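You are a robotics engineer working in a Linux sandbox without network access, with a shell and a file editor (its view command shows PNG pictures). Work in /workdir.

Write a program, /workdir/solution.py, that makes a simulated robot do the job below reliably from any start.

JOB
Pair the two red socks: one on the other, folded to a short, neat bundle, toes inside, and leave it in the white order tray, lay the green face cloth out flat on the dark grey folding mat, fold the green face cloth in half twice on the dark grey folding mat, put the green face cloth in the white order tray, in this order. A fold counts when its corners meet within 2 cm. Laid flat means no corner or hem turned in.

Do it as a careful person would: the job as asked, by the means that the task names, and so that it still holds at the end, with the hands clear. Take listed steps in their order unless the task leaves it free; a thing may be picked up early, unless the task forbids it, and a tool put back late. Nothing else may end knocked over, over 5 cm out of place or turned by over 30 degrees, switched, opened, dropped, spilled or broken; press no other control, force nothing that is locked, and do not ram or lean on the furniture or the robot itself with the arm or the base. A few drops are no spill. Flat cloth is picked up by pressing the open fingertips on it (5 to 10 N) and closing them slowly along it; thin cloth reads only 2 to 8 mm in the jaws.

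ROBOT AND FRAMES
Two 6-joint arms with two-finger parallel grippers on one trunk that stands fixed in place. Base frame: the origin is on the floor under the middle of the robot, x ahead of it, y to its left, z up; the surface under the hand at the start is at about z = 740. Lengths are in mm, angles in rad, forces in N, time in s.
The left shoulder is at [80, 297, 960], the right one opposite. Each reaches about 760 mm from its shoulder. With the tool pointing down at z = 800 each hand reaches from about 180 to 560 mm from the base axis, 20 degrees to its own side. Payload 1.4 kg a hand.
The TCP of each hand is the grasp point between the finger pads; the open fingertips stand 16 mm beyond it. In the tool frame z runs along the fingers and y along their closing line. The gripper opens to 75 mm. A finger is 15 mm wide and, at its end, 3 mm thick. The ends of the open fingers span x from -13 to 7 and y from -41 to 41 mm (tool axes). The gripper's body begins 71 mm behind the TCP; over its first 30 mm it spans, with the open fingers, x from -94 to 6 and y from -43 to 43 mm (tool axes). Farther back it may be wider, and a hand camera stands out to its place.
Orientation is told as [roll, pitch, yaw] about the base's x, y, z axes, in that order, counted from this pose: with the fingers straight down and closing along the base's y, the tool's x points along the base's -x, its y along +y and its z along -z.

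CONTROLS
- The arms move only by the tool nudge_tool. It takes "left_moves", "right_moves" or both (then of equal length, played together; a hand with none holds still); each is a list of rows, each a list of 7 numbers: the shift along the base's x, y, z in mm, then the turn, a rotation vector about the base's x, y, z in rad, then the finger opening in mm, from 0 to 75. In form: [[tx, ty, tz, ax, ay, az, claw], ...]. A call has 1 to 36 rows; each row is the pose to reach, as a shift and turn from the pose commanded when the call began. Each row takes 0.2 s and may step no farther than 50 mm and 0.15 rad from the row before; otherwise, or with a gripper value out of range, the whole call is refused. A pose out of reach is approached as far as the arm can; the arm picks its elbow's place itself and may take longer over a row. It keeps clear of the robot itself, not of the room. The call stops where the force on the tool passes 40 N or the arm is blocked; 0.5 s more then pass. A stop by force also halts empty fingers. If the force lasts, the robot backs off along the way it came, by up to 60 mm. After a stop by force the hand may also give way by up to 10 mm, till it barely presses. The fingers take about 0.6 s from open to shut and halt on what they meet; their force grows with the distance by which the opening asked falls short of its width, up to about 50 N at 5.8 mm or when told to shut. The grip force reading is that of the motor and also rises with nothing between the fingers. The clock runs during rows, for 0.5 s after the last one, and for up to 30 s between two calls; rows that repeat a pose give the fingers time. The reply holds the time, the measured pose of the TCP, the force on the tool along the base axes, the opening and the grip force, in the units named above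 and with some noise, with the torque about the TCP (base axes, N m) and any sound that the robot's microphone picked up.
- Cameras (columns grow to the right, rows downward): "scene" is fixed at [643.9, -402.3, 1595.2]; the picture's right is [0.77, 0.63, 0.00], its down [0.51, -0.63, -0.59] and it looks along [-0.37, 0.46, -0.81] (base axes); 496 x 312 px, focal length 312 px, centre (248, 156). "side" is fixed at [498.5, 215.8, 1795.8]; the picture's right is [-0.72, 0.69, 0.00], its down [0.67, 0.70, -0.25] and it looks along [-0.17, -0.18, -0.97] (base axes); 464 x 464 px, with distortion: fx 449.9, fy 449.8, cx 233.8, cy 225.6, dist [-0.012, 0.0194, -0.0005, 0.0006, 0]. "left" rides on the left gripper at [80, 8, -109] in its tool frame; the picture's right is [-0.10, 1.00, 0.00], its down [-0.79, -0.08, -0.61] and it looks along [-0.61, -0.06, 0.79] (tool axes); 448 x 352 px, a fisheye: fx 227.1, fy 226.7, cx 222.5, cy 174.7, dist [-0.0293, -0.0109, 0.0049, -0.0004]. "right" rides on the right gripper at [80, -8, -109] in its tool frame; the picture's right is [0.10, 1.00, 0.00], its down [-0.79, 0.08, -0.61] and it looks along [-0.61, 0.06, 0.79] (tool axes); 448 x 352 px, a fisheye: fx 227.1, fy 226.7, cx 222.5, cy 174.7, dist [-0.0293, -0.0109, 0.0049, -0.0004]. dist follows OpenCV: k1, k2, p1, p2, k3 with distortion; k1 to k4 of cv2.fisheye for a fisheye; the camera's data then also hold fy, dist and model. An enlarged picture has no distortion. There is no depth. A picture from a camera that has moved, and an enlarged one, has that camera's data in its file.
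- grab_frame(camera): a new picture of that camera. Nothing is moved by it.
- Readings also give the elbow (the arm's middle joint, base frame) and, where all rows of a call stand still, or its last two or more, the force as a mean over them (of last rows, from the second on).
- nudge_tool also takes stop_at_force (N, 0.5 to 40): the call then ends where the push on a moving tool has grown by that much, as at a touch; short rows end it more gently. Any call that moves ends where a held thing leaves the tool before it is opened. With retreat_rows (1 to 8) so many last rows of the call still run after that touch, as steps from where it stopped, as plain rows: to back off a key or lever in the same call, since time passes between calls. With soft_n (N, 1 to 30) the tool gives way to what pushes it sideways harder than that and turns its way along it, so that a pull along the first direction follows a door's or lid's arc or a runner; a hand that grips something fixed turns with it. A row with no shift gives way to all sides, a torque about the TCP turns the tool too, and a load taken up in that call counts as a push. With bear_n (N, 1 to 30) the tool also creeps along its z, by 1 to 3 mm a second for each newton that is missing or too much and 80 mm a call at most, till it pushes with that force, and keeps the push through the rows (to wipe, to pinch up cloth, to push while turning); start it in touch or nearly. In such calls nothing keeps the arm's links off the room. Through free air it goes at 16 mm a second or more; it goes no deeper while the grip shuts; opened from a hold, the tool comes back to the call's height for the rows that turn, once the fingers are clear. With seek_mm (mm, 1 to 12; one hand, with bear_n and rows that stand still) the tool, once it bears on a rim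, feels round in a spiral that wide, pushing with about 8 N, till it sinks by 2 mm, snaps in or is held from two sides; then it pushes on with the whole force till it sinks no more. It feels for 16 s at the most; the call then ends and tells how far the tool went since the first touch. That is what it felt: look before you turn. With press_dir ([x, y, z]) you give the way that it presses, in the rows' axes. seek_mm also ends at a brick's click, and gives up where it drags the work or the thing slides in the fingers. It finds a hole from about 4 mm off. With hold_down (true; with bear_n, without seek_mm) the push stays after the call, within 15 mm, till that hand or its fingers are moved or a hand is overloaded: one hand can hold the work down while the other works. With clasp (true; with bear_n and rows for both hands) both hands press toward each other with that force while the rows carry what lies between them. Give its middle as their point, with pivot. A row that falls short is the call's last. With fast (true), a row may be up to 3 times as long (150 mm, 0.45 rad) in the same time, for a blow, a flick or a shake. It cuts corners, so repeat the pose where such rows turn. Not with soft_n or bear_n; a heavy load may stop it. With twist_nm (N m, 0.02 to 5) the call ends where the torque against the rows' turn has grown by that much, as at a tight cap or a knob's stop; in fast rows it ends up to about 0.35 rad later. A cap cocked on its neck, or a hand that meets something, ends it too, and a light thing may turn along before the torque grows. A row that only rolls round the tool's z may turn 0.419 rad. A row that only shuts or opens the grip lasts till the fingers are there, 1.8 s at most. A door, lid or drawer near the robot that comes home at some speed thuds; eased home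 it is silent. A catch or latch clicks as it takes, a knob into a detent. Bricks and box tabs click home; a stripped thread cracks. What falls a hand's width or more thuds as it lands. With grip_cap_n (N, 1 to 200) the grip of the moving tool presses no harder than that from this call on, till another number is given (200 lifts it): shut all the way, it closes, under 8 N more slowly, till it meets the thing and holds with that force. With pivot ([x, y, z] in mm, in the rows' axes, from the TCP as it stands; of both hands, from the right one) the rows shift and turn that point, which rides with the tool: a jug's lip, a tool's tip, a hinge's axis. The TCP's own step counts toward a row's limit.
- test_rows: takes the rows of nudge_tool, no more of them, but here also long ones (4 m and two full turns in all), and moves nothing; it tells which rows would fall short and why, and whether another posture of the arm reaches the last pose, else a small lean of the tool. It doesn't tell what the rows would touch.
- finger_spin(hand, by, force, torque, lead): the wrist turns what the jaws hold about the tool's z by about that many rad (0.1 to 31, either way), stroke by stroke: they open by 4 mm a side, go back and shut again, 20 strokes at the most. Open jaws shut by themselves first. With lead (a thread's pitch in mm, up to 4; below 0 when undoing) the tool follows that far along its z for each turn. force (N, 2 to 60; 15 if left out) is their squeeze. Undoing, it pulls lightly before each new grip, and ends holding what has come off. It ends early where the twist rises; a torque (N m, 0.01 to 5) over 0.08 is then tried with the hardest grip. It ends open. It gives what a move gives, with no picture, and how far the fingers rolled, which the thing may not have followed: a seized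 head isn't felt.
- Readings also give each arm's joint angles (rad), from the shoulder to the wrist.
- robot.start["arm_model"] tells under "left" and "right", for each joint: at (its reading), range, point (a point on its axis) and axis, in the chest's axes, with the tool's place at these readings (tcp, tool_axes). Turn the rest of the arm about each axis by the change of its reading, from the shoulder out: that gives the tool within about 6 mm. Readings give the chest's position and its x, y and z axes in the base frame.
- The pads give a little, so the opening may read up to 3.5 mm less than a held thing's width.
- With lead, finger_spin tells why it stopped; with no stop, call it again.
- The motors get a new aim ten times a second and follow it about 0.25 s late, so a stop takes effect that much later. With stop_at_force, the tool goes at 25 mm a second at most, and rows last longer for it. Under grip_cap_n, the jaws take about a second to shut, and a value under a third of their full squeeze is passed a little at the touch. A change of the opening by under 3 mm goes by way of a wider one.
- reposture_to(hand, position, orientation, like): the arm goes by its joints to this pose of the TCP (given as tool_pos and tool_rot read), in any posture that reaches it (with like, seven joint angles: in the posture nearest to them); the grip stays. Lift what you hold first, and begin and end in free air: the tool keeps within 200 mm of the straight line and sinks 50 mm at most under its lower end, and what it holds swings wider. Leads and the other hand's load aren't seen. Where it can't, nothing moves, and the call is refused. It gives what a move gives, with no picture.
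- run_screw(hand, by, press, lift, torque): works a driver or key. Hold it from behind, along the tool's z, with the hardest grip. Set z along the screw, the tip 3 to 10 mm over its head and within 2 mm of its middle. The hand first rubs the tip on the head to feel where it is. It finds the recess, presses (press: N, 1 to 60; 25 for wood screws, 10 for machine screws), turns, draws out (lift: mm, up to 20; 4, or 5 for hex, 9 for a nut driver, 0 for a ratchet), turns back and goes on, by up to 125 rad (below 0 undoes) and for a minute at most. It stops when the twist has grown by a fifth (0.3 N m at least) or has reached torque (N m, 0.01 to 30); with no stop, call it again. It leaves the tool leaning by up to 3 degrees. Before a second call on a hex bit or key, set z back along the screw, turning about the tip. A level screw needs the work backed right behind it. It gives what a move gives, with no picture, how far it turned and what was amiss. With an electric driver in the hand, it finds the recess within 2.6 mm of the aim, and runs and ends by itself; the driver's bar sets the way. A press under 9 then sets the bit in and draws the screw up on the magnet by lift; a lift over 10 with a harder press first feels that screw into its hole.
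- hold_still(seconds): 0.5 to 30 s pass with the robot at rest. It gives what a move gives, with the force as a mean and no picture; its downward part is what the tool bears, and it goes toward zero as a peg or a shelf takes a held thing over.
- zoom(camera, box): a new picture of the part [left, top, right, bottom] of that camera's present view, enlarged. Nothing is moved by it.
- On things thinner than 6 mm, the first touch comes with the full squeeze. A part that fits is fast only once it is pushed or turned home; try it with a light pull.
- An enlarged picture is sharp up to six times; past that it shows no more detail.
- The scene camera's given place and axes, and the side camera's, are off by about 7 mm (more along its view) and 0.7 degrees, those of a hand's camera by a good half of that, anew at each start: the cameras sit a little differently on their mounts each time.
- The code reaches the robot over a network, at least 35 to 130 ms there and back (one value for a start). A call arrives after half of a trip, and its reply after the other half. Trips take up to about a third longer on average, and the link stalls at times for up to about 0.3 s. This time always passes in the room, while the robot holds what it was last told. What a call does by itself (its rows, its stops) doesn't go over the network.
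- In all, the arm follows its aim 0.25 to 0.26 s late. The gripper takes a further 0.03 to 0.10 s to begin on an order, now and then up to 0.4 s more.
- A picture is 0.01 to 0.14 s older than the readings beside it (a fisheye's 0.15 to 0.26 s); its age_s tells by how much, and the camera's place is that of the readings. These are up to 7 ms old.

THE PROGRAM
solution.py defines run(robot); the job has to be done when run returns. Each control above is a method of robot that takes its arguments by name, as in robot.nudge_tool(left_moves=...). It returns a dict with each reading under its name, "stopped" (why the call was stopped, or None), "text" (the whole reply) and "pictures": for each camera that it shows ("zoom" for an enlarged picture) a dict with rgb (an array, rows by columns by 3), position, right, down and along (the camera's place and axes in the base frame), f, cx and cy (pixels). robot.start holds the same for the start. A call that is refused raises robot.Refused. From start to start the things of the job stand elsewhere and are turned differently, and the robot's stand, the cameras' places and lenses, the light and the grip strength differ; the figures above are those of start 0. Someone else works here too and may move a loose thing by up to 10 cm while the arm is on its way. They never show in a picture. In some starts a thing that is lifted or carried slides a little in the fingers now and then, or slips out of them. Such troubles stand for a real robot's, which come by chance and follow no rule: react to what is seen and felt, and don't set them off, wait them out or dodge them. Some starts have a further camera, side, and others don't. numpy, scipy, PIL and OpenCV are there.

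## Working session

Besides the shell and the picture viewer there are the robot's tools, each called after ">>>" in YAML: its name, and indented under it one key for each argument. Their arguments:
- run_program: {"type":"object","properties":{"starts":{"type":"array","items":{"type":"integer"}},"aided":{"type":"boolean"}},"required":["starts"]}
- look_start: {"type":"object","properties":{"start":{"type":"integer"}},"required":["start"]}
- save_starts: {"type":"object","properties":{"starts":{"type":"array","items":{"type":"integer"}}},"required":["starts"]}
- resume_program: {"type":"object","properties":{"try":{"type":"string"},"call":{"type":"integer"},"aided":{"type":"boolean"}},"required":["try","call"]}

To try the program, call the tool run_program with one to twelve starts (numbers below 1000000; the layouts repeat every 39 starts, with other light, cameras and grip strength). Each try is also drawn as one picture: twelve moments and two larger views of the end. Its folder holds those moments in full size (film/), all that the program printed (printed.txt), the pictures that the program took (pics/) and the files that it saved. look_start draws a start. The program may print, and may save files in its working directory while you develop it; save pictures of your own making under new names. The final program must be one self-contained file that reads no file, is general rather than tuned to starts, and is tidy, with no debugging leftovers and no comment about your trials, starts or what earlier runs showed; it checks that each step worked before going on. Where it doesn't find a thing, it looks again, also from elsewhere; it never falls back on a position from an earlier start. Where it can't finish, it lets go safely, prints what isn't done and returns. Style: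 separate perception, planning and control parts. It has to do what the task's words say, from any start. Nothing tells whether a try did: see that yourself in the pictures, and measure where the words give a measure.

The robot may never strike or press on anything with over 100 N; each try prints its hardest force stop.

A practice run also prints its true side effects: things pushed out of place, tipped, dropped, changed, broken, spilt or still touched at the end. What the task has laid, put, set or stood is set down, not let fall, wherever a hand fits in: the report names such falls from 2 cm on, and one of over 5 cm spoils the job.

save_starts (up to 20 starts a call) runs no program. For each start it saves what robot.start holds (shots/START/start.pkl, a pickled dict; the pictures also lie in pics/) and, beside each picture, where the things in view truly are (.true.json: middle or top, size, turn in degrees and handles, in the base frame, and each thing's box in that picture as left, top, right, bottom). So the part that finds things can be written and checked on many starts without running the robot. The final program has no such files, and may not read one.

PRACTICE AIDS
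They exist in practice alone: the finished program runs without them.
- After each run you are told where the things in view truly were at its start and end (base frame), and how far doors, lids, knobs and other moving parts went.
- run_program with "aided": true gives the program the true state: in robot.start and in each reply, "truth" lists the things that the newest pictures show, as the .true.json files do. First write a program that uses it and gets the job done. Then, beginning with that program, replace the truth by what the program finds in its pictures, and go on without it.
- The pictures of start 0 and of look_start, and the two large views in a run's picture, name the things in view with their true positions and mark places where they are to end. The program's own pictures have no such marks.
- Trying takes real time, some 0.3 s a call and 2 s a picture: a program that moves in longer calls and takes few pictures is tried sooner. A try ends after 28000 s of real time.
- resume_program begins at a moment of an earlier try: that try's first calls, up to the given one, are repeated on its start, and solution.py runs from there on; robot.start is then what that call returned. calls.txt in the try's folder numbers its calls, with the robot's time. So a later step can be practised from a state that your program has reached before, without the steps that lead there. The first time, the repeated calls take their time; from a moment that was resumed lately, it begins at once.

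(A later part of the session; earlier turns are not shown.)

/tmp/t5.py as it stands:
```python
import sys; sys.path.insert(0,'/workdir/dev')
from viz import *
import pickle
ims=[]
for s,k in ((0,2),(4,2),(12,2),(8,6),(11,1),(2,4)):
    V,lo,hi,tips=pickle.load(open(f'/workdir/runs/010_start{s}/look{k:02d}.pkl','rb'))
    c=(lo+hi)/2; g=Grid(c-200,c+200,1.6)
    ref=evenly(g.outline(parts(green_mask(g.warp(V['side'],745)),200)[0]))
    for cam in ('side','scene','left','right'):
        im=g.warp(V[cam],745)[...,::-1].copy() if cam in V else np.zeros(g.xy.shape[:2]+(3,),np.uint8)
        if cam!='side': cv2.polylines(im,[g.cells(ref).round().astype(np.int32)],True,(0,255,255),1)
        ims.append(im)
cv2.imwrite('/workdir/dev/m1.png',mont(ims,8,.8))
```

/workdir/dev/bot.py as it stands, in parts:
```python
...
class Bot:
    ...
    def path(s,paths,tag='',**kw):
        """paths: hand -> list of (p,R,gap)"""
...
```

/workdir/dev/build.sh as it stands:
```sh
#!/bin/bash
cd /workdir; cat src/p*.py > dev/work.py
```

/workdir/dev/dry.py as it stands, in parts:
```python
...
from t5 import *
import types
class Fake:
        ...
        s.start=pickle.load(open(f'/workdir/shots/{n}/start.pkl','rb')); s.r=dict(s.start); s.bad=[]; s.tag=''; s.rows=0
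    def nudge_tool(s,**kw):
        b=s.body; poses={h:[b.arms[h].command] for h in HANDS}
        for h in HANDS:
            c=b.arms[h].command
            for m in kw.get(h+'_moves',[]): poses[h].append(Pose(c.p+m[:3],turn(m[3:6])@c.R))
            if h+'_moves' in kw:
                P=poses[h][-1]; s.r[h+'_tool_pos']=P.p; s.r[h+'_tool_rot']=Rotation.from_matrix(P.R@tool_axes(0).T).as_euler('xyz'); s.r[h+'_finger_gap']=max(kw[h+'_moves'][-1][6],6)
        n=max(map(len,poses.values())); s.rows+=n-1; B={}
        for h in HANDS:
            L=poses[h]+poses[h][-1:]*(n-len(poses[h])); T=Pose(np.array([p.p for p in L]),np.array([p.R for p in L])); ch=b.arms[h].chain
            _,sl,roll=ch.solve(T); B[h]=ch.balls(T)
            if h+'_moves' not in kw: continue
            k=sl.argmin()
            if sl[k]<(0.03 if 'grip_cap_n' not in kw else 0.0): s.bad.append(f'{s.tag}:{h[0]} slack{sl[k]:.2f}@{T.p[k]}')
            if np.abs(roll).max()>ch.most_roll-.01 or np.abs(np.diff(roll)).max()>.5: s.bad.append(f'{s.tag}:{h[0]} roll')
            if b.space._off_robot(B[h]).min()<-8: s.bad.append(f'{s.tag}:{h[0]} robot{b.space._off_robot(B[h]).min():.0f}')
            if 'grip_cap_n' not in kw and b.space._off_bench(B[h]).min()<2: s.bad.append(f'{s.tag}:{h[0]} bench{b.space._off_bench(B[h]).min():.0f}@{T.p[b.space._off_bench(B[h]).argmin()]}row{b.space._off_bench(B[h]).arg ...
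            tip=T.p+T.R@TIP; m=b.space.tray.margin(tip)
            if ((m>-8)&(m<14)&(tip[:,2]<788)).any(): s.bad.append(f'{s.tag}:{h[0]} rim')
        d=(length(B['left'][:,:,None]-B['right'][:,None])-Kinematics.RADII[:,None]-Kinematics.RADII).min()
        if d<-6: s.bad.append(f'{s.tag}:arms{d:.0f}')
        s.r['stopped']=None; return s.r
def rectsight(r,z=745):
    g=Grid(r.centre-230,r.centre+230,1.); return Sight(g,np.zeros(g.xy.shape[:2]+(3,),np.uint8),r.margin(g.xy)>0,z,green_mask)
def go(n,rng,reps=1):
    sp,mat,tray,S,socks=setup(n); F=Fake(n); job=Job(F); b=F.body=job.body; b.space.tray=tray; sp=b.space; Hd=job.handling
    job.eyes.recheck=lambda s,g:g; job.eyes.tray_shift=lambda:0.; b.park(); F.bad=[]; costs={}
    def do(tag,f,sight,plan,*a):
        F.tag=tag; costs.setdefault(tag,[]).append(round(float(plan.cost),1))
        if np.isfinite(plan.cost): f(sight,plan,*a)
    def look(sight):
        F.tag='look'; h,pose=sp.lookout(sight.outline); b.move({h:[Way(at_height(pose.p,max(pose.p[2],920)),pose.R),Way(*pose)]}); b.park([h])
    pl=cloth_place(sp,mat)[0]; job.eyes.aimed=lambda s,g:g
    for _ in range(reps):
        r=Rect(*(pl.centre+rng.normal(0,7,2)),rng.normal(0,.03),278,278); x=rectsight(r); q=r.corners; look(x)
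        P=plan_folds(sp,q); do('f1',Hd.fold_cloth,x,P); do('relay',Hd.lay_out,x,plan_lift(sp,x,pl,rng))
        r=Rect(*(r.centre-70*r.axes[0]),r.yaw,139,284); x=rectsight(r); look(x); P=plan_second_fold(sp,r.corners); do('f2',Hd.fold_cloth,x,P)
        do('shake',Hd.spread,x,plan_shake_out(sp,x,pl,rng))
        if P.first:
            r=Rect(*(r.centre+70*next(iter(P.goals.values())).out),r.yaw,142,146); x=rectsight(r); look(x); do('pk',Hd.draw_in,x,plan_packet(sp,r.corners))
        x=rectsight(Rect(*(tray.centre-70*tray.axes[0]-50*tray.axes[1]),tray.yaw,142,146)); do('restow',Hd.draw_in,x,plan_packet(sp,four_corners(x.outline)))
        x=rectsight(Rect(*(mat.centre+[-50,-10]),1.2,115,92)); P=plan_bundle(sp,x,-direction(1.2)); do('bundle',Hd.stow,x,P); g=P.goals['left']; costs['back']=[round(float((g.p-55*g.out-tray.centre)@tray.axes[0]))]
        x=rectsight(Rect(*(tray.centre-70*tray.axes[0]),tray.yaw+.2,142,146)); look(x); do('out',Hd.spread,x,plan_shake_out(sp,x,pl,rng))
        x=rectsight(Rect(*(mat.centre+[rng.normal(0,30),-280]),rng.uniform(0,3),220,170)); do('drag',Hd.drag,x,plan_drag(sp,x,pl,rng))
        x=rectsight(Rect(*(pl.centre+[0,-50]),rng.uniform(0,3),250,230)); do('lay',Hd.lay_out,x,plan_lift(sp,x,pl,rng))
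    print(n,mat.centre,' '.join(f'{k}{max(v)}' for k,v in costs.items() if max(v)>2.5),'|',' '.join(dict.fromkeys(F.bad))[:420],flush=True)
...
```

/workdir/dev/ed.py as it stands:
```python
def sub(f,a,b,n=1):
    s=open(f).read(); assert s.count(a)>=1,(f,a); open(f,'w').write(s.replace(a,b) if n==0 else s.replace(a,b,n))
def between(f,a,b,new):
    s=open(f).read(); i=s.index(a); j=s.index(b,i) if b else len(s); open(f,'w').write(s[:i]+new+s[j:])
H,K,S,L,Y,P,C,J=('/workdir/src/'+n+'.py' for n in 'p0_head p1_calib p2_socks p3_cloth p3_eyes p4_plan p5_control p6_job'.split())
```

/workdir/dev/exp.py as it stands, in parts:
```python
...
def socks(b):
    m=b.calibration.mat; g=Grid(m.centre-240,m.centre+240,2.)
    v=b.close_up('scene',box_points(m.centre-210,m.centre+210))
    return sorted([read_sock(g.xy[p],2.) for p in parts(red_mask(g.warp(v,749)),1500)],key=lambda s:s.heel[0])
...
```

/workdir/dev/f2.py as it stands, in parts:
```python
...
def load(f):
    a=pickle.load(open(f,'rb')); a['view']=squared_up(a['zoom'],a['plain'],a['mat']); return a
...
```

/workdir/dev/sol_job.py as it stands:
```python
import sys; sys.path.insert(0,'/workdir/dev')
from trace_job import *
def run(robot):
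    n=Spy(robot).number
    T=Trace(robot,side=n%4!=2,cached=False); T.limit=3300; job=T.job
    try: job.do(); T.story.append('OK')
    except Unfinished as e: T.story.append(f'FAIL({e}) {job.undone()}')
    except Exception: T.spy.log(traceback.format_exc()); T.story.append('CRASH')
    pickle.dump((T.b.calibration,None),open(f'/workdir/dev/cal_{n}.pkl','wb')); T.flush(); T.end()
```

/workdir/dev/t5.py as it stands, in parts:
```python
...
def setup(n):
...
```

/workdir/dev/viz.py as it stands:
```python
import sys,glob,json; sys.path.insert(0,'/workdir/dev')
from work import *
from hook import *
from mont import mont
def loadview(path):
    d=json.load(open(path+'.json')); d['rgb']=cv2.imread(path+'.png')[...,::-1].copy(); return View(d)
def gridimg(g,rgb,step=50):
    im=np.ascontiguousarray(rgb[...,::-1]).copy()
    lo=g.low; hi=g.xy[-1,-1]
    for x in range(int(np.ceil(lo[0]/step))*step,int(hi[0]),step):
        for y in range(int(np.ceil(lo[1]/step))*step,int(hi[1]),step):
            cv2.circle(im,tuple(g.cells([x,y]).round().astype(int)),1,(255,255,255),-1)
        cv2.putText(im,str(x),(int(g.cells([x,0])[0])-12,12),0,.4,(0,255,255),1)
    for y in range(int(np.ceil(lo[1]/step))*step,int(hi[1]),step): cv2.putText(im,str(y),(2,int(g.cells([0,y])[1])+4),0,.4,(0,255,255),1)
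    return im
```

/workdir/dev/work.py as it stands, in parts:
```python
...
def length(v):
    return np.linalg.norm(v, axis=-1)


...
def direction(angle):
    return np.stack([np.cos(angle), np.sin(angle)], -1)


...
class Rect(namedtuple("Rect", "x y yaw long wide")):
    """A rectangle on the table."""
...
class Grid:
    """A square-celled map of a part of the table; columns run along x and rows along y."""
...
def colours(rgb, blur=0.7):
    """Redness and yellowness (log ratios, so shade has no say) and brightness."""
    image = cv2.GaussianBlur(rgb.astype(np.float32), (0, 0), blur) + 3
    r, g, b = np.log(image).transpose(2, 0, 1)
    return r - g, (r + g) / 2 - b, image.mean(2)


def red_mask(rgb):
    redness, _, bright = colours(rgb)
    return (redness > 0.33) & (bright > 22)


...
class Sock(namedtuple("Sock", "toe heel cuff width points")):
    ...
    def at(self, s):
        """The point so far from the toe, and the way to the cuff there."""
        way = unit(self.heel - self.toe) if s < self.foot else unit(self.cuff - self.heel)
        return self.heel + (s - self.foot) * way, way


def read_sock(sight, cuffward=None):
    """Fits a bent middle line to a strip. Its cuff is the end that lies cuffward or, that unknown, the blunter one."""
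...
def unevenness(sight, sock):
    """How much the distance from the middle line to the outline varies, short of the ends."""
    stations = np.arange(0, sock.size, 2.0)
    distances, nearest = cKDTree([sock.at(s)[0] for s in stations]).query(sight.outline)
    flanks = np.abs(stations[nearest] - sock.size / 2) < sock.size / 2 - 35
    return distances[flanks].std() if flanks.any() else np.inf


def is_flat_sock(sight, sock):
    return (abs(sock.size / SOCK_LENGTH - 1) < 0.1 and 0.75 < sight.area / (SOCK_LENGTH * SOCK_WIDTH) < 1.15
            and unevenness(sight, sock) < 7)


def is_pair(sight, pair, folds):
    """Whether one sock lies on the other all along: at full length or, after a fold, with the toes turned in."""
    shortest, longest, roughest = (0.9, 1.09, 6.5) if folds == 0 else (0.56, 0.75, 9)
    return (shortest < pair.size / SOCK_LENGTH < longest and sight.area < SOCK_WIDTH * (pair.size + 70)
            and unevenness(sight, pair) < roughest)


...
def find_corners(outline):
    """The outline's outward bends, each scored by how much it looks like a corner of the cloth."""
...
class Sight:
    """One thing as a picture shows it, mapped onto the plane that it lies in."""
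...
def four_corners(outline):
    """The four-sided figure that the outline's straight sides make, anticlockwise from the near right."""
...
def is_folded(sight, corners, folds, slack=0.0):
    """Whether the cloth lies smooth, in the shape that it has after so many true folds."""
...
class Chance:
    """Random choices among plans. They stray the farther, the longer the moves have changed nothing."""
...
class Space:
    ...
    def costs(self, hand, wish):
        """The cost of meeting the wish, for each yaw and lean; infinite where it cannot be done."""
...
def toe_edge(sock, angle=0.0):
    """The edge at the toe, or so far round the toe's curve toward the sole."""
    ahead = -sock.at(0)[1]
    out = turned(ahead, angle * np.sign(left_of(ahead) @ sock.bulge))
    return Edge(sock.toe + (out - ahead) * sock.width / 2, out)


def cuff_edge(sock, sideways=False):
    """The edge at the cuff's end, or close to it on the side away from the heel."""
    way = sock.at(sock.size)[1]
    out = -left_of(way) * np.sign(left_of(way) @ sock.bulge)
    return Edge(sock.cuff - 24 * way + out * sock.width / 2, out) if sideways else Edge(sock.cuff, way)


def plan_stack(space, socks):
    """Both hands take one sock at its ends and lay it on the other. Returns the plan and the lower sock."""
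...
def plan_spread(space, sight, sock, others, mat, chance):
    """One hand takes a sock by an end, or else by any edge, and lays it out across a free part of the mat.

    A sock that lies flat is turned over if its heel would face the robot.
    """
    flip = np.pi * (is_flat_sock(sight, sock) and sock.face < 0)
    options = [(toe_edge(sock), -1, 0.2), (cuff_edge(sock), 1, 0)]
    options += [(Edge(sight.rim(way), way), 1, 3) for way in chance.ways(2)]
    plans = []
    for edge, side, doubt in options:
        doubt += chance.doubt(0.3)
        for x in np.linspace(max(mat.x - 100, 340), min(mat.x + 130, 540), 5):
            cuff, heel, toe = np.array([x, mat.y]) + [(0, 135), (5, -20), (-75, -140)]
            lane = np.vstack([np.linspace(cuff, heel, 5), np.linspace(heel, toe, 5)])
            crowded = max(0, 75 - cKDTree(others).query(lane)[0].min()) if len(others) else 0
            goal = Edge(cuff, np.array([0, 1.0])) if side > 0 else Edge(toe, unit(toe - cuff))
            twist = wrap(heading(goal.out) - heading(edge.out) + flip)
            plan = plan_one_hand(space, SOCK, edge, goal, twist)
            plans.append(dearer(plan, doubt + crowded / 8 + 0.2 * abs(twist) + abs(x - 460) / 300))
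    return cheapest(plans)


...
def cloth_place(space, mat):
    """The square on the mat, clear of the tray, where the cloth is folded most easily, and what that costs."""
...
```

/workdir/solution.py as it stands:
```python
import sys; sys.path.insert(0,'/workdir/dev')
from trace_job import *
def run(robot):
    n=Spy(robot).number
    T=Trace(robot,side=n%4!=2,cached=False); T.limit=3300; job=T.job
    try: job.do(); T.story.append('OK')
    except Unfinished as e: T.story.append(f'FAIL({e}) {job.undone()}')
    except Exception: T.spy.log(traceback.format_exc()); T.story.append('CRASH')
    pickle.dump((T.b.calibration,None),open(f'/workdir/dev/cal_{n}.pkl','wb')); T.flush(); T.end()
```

```bash
cd /workdir; sed -n 50,80p dev/dry.py; cat dev/t5.py | head -30
```

```text
        x=rectsight(Rect(*(mat.centre+[-50,-10]),1.2,115,92)); P=plan_bundle(sp,x,-direction(1.2)); do('bundle',Hd.stow,x,P); g=P.goals['left']; costs['back']=[round(float((g.p-55*g.out-tray.centre)@tray.axes[0]))]
        x=rectsight(Rect(*(tray.centre-70*tray.axes[0]),tray.yaw+.2,142,146)); look(x); do('out',Hd.spread,x,plan_shake_out(sp,x,pl,rng))
        x=rectsight(Rect(*(mat.centre+[rng.normal(0,30),-280]),rng.uniform(0,3),220,170)); do('drag',Hd.drag,x,plan_drag(sp,x,pl,rng))
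        x=rectsight(Rect(*(pl.centre+[0,-50]),rng.uniform(0,3),250,230)); do('lay',Hd.lay_out,x,plan_lift(sp,x,pl,rng))
    print(n,mat.centre,' '.join(f'{k}{max(v)}' for k,v in costs.items() if max(v)>2.5),'|',' '.join(dict.fromkeys(F.bad))[:420],flush=True)
if __name__=='__main__':
    for n in map(int,sys.argv[1].split(',')): go(n,np.random.default_rng(n))
import sys; sys.path.insert(0,'/workdir/dev')
from work import *
import work as W
import pickle,time,json,glob
np.set_printoptions(precision=0,suppress=True,linewidth=200)
def setup(n):
    st=pickle.load(open(f'/workdir/shots/{n}/start.pkl','rb'))
    T=json.load(open(glob.glob(f'/workdir/shots/{n}/**/*side.true.json',recursive=True)[0])); T=T if isinstance(T,list) else T['things']
    t=[t for t in T if t['name']=='white order tray' and 'top' in t][0]; tray=Rect(*t['top'][:2],wrap(np.radians(t['yaw']-90),np.pi),340,210)
    t=[t for t in T if 'mat' in t['name']][0]; c=t.get('top') or t.get('middle'); mat=Rect(*c[:2],0,390,330)
    sp=Space({h:Kinematics(st['arm_model'][h],np.array(st['chest position'])) for h in HANDS}); sp.tray=tray
    for cam in('side','scene'):
        g=Grid(mat.centre-260,mat.centre+260,1.); top=g.warp(View(st['pictures'][cam]),749); S=[Sight(g,top,m,749,red_mask) for m in parts(opened(red_mask(top),3),3000)]
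        socks=[read_sock(s) for s in S]
        if len(S)==2 and all(map(is_flat_sock,S,socks)): break
    o=np.argsort([s.heel[0] for s in socks])
    return sp,mat,tray,[S[k] for k in o],[socks[k] for k in o]
if __name__=='__main__':
  for n in map(int,sys.argv[1].split(',')):
    sp,mat,tray,S,socks=setup(n)
    print(n,mat.centre,[(s.toe,s.cuff,round(tray.margin(s.cuff))) for s in socks])
    e=sock_ends(socks[0])[0]; ch=sp.chains['right']
    for yaw in (heading(e.out)+np.pi/2,wrap(heading(e.out)-np.pi/2)):
      for tilt in (0.1,-0.1,-0.3):
        out=''
        for lean in (-0.5,-0.35,-0.2,0,0.2):
            tool=tool_at(tip_pose(Grip(at_height(e.p-5*e.out,742),wrap(yaw),lean,tilted(e.out,tilt))))
            _,sl,roll=ch.solve(tool); b=ch.balls(tool)
            out+=f' | s{sl:.2f} r{ch.most_roll-abs(roll):.2f} o{sp._off_robot(b):.0f}'
        print('  ',round(np.degrees(wrap(yaw))),tilt,out)
```

```bash
cd /workdir; python3 - <<'E'
import sys; sys.path.insert(0,'dev')
from ed import *
D='dev/dry.py'
sub(D,"job.eyes.aimed=lambda s,g:g","job.eyes.aim=lambda *a:np.zeros(3); ch=Chance()")
s=open(D).read().replace(",pl,rng)",",pl,ch)"); open(D,'w').write(s)
sub(D,"    def nudge_tool(s","    def hold_still(s,**kw): return s.r\n    def nudge_tool(s")
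sub(D,"    pl=cloth_place(sp,mat)[0];","""    if os.environ.get('SOCKS'):
        ch=Chance(); t=[]
        P,low=plan_stack(sp,socks); do('stack',Hd.stack,S[socks[0] is low],P,low.bulge); t.append([(s.face,round(unevenness(x,s),1),is_flat_sock(x,s)) for x,s in zip(S,socks)])
        for k in(0,1):
            P=plan_spread(sp,S[k],socks[k],S[1-k].points[::20],mat,ch); do('spread',Hd.spread,S[k],P); t.append(''.join(f'{h[0]}{P.last[h].p[:2]}' for h in P.last))
        for _ in range(2):
            x=rectsight(Rect(*(mat.centre+rng.normal(0,40,2)),rng.uniform(0,3),200,70)); P=plan_spread(sp,x,read_sock(x),[],mat,ch); do('any',Hd.spread,x,P)
        print(n,round(mat.x),*t,{k:max(v) for k,v in costs.items()},' '.join(dict.fromkeys(F.bad))[:300],flush=True); return
    pl=cloth_place(sp,mat)[0];""")
sub(D,"import types","import types,os")
E
(SOCKS=1 python3 dev/dry.py 0,2,4,6,8,10,12,14,16,18,20,22,24,26,28,30,32,34,36,38 > /tmp/a.txt 2>&1 & SOCKS=1 python3 dev/dry.py 1,3,5,7,9,11,13,15,17,19,21,23,25,27,29,31,33,35,37 > /tmp/b.txt 2>&1; wait); cat /tmp/a.txt /tmp/b.txt | sed 's/np.float64//g; s/np.True_/T/g; s/True/T/g; s/[(),'"'"']//g'
```

```text
0 350 [1 2.3 T 1 2.4 T] l[270.   9.] l[480. 245.] {stack: 2.2 spread: 6.3 any: 0.5} 
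2 450 [1 2.2 T 1 2.1 T] l[398.  95.] l[540.  95.] {stack: 0.6 spread: 1.2 any: 1.3} spread:l bench-27@[533. 107. 776.]row22of24 spread:l bench-35@[533. 107. 768.]row1of2 spread:l bench-35@[533. 107. 768.]row0of6 spread:l bench-6@[502. 147. 798.]row0of15
4 400 [1 2.5 T 1 2.1 T] l[340. 195.] r[413. -41.] {stack: 3.1 spread: 0.9 any: 1.9} 
6 450 [1 2.4 T 1 2.4 T] l[398. 195.] l[540. 195.] {stack: 0.8 spread: 0.8 any: 2.5} spread:l bench1@[534. 205. 779.]row22of24 spread:l bench-7@[534. 205. 771.]row1of2 spread:l bench-7@[534. 205. 771.]row0of6
8 500 [1 2.5 T 1 2.3 T] r[ 365. -141.] l[540.  95.] {stack: 0.6 spread: 4.8 any: 1.3} spread:l bench-27@[533. 107. 776.]row22of24 spread:l bench-35@[533. 107. 768.]row1of2 spread:l bench-35@[533. 107. 768.]row0of6 spread:l bench-6@[502. 147. 798.]row0of15 any:r roll
10 450 [1 2.0 T 1 2.3 T] l[398.  95.] l[540.  95.] {stack: 0.7 spread: 0.7 any: 1.3} spread:l bench-27@[533. 107. 776.]row22of24 spread:l bench-35@[533. 107. 768.]row1of2 spread:l bench-35@[533. 107. 768.]row0of6 spread:l bench-6@[502. 147. 798.]row0of15
12 500 [1 4.8 T 1 2.3 T] r[365.   9.] l[540. 245.] {stack: 1.0 spread: 6.2 any: 1.9} stack:r slack-0.02@[517.  27. 759.] spread:l bench1@[534. 254. 772.]row1of2 spread:l bench1@[534. 254. 772.]row0of6
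14 400 [1 2.1 T 1 2.6 T] l[270.   9.] l[482. 245.] {stack: 2.6 spread: 1.3 any: 1.1} 
16 450 [1 2.5 T 1 2.4 T] r[ 328. -141.] l[540.  95.] {stack: 0.6 spread: 1.0 any: 0.9} spread:l bench-27@[533. 107. 776.]row22of24 spread:l bench-35@[533. 107. 768.]row1of2 spread:l bench-35@[533. 107. 768.]row0of6 spread:l bench-6@[502. 147. 798.]row0of15 any:l bench-4@[441. 106. 779.]row22of24 any:l bench-12@[441. 106. 771.]row1of2 any:l bench-12@[441. 106. 771.]row0of6
18 500 [1 1.9 T 1 2.3 T] r[365. -91.] l[540. 145.] {stack: 0.7 spread: 6.3 any: 1.7} spread:l bench-13@[533. 156. 778.]row22of24 spread:l bench-21@[533. 156. 770.]row1of2 spread:l bench-21@[533. 156. 770.]row0of6
Traceback most recent call last:
  File "/workdir/dev/dry.py" line 65 in <module>
    for n in mapintsys.argv[1].split: gonnp.random.default_rngn
                                              ~~^^^^^^^^^^^^^^^^^^^^^^^^^^^^
  File "/workdir/dev/dry.py" line 44 in go
    Plow=plan_stackspsocks; dostackHd.stackS[socks[0] is low]Plow.bulge; t.append[s.faceroundunevennessxs1is_flat_sockxs for xs in zipSsocks]
                                                                         ^^^^^^^^^
AttributeError: NoneType object has no attribute bulge
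Traceback most recent call last:
  File "/workdir/dev/dry.py" line 65 in <module>
    for n in mapintsys.argv[1].split: gonnp.random.default_rngn
                                              ~~^^^^^^^^^^^^^^^^^^^^^^^^^^^^
  File "/workdir/dev/dry.py" line 44 in go
    Plow=plan_stackspsocks; dostackHd.stackS[socks[0] is low]Plow.bulge; t.append[s.faceroundunevennessxs1is_flat_sockxs for xs in zipSsocks]
                                                                         ^^^^^^^^^
AttributeError: NoneType object has no attribute bulge
```

```bash
cd /workdir; python3 - <<'E'
import sys; sys.path.insert(0,'dev')
from t5 import *
for n in (1,20,29,36):
    sp,mat,tray,S,socks=setup(n)
    print(n,mat.centre,[(s.toe,s.heel,s.cuff,s.face,round(x.area),round(unevenness(x,s),1),is_flat_sock(x,s)) for x,s in zip(S,socks)],plan_stack(sp,socks)[0].cost)
E
grep -h -m2 "== LOOK 1 \|== DO" runs/053_start{1093,1121,1112,1129,1120}/log.txt 2>/dev/null | cut -c1-200
```

```text
1 [500. -70.] [(array([492.,  68.]), array([ 454., -100.]), array([ 343., -171.]), -1, 17661, np.float64(4.9), np.True_), (array([ 492., -191.]), array([ 622., -109.]), array([625.,  48.]), 1, 18961, np.float64(2.1), np.True_)] inf
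20 [350. -70.] [(array([316.,  36.]), array([ 313., -101.]), array([ 181., -183.]), -1, 16725, np.float64(2.4), np.True_), (array([ 352., -192.]), array([ 464., -119.]), array([466.,  36.]), 1, 17933, np.float64(2.1), np.True_)] inf
29 [500. -70.] [(array([ 356., -171.]), array([477., -93.]), array([480.,  64.]), 1, 18625, np.float64(2.1), np.True_), (array([ 496., -198.]), array([ 629., -114.]), array([630.,  44.]), 1, 19429, np.float64(2.4), np.True_)] 0.8981090185053511
36 [500. -70.] [(array([ 352., -180.]), array([482., -97.]), array([482.,  60.]), 1, 18560, np.float64(2.4), np.True_), (array([ 502., -200.]), array([ 631., -116.]), array([633.,  40.]), 1, 18671, np.float64(2.1), np.True_)] 0.9702750057459566
== LOOK 1 call 20 [a19.4 291x119 s313][a19.3 291x119 s313] at [588.8 -87.8] tray [496. 216.]
== DO stack 1.2 l[620.3  29.1]y-15l40>[468.4  49. ]y-10 r[ 503.6 -181.9]y-55l4>[ 353.5 -161.9]y-55 edges l[620.7  49.1]>[468.5  69. ] r[ 486.7 -192.7]>[ 336.7 -172.7]
== LOOK 1 call 20 [a19.3 291x119 s314][a19.3 291x119 s315] at [441.1 -89.5] tray [400. 216.]
== DO stack 1.1 l[321.  47.]y0l4>[471.  27.]y0 r[ 205.2 -164.3]y-60l-28>[ 355.7 -184. ]y-60 edges l[321.  67.]>[471.  47.] r[ 188.4 -175.1]>[ 338.8 -194.7]
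== LOOK 1 call 20 [a18.9 288x117 s309][a18.9 288x117 s310] at [586.3 -38.4] tray [494. 262.]
== DO stack 0.7 l[616.6  76.1]y0l32>[468.6  96.1]y0 r[ 502.  -131.6]y-55l4>[ 353.3 -111.5]y-55 edges l[616.9  96.1]>[468.9 116.1] r[ 485.1 -142.4]>[ 336.4 -122.2]
== LOOK 1 call 20 [a19.3 291x119 s312][a19.3 291x119 s313] at [590.4  10.5] tray [498. 314.]
== DO stack 0.7 l[620.4 126.1]y0l28>[470. 146.]y0 r[505.2 -83.7]y-55l4>[354.9 -63.9]y-55 edges l[620.5 146.1]>[470. 166.] r[488.3 -94.5]>[338.  -74.6]
```

```bash
cd /workdir; cat > dev/cuffcue.py <<'E'
import sys; sys.path.insert(0,'/workdir/dev')
from work import *
import pickle,glob,os
np.set_printoptions(precision=2,suppress=True,linewidth=200)
R=[]
for f in sorted(glob.glob('/workdir/runs/0[345]*/look*.pkl')):
    try: L=pickle.load(open(f,'rb'))
    except Exception: continue
    if len(L)!=2: continue
    for low,top,m,z in L:
        m=np.unpackbits(m)[:top[...,0].size].reshape(top.shape[:2])>0; g=Grid(low,low+np.array(m.shape[::-1])-.5,1.)
        if not red_mask(top)[m].mean()>.8: continue
        x=Sight(g,top,m,z,red_mask)
        try: s=read_sock(x,np.array([0,1.]))
        except Exception as e: print('ERR',f,e); continue
        if not is_flat_sock(x,s): continue
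        light=np.log(colours(top,1.0)[2])[m]; inner=ndimage.binary_erosion(m,iterations=6)[m]; v=[]
        for end,way in((s.toe,-s.at(0)[1]),(s.cuff,s.at(s.size)[1])):
            d=(end-x.points)@way; near=length(x.points-end)<100
            v.append(((near&(d<14)).sum()/14/s.width,np.median(light[near&inner&(d<32)])-np.median(light[near&inner&(d>45)&(d<75)])))
        R.append((v[1][0]-v[0][0],v[0][1]-v[1][1],int(f[-6:-4]),int(f.split('start')[1].split('/')[0]),x.area/1000))
A=np.array(R); print(len(A))
for sel,name in((A[:,2]==1,'first'),(A[:,2]>1,'later')):
    print(name,sel.sum()); print(np.percentile(A[sel,:2],[0,5,50,95,100],axis=0).T)
print(A[A[:,2]>1])
E
python3 dev/cuffcue.py
```

```text
101
first 94
[[0.3  0.36 0.48 0.55 0.59]
 [0.04 0.06 0.09 0.11 0.14]]
later 7
[[0.07 0.12 0.37 0.54 0.54]
 [0.02 0.03 0.07 0.12 0.15]]
[[   0.54    0.07    2.   1095.     19.27]
 [   0.41    0.15    2.   1095.     15.93]
 [   0.24    0.07   12.   1107.     17.75]
 [   0.22    0.06   14.   1107.     17.72]
 [   0.07    0.02   14.   1107.     15.6 ]
 [   0.52    0.07    2.   1124.     19.49]
 [   0.37    0.03    2.   1124.     18.39]]
```

```bash
cd /workdir; python3 - <<'E'
import sys; sys.path.insert(0,'dev')
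from ed import *
sub(P,"[(0, 135), (5, -20), (-75, -140)]","[(0, 122), (5, -33), (-75, -153)]")
sub('dev/dry.py',"P,low=plan_stack(sp,socks); do('stack',Hd.stack,S[socks[0] is low],P,low.bulge); t.append([(s.face,round(unevenness(x,s),1),is_flat_sock(x,s)) for x,s in zip(S,socks)])","pass")
E
bash dev/build.sh; cat > /tmp/fz.py <<'E'
import sys; sys.path.insert(0,'/workdir/dev')
from work import *
import warnings; warnings.simplefilter('error')
rng=np.random.default_rng(0); bad={}
for i in range(150):
    g=Grid(np.array([0.,0]),np.array([360.,360]),1.); m=np.zeros(g.xy.shape[:2],np.uint8); p=np.array([180,180.])
    for _ in range(rng.integers(1,4)):
        q=np.clip(p+direction(rng.uniform(0,7))*rng.uniform(0,150),45,315); cv2.line(m,tuple(p.astype(int).tolist()),tuple(q.astype(int).tolist()),1,int(rng.uniform(25,80))); p=q if rng.random()<.8 else p
    if m.sum()<3000: continue
    x=Sight(g,np.full(m.shape+(3,),99,np.uint8),m>0,745,red_mask)
    for name,f in(('sock',lambda:(lambda s:(is_flat_sock(x,s),is_pair(x,s,0),unevenness(x,s),toe_edge(s),cuff_edge(s)))(read_sock(x))),('corners',lambda:(find_corners(x.outline),is_folded(x,four_corners(x.outline),0)))):
        try: f()
        except Exception as e: bad[name,repr(e)[:70]]=bad.get((name,repr(e)[:70]),0)+1
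print(bad)
E
(SOCKS=1 python3 dev/dry.py 1,3,7,9,20,21,29,32 2>&1 | cut -c1-250 > /tmp/a.txt & python3 /tmp/fz.py; wait); cat /tmp/a.txt
```

```text
{}
1 500 l[435.  32.] l[540.  32.] {'spread': 5.9, 'any': 1.7} spread:l bench1@[430.  44. 777.]row22of24 spread:l bench-7@[430.  44. 769.]row1of2 spread:l bench-7@[430.  44. 769.]row0of6 spread:l bench-3@[596.  54. 718.]row3of4 spread:l bench-51@[532.  
3 350 l[340. 182.] l[445. 182.] {'spread': 6.5, 'any': 1.1} any:r roll
7 350 l[340. 182.] l[445. 182.] {'spread': 7.5, 'any': 0.4} spread:l robot-11
9 500 l[435. 182.] l[540. 182.] {'spread': 6.3, 'any': 0.6} spread:l bench-2@[534. 192. 779.]row22of24 spread:l bench-10@[534. 192. 771.]row1of2 spread:l bench-10@[534. 192. 771.]row0of6
20 350 r[ 270. -204.] l[445.  32.] {'spread': 6.2, 'any': 0.5} spread:l bench-5@[440.  45. 777.]row22of24 spread:l bench-13@[440.  45. 769.]row1of2 spread:l bench-13@[440.  45. 769.]row0of6
21 350 l[340.  32.] l[445.  32.] {'spread': 6.7, 'any': 1.0} spread:l bench-5@[440.  45. 777.]row22of24 spread:l bench-13@[440.  45. 769.]row1of2 spread:l bench-13@[440.  45. 769.]row0of6 any:l bench-21@[440.  45. 777.]row22of24 any:l bench-29@[440. 
29 500 l[435.  32.] l[540.  32.] {'spread': 6.5, 'any': 2.5} spread:l bench1@[430.  44. 777.]row22of24 spread:l bench-7@[430.  44. 769.]row1of2 spread:l bench-7@[430.  44. 769.]row0of6 spread:l bench-4@[601.  50. 717.]row3of4 spread:l bench-51@[532. 
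32 350 l[340. 182.] l[445. 182.] {'spread': 10.2, 'any': 2.0} 
```

```bash
cd /workdir; python3 - <<'E'
import sys; sys.path.insert(0,'dev')
from ed import *
sub(P,"[(0, 122), (5, -33), (-75, -153)]","[(0, 105), (5, -50), (-75, -170)]")
E
bash dev/build.sh; SOCKS=1 python3 dev/dry.py 21,29 2>&1 | cut -c1-200; python3 dev/dry.py 2 | cut -c1-300; cmp solution.py dev/sol_job.py
```

```text
21 350 l[340.  15.] l[445.  15.] {'spread': 7.9, 'any': 0.9} spread:l bench1@[338.  27. 771.]row1of2 spread:l bench1@[338.  27. 771.]row0of6 spread:l bench-12@[441.  28. 776.]row22of24 spread:l bench-
29 500 l[400.  15.] l[540.  15.] {'spread': 6.6, 'any': 2.7} spread:l bench2@[396.  28. 778.]row22of24 spread:l bench-6@[396.  28. 770.]row1of2 spread:l bench-6@[396.  28. 770.]row0of6 spread:l bench-
2 [450. -20.] back95 | 
```

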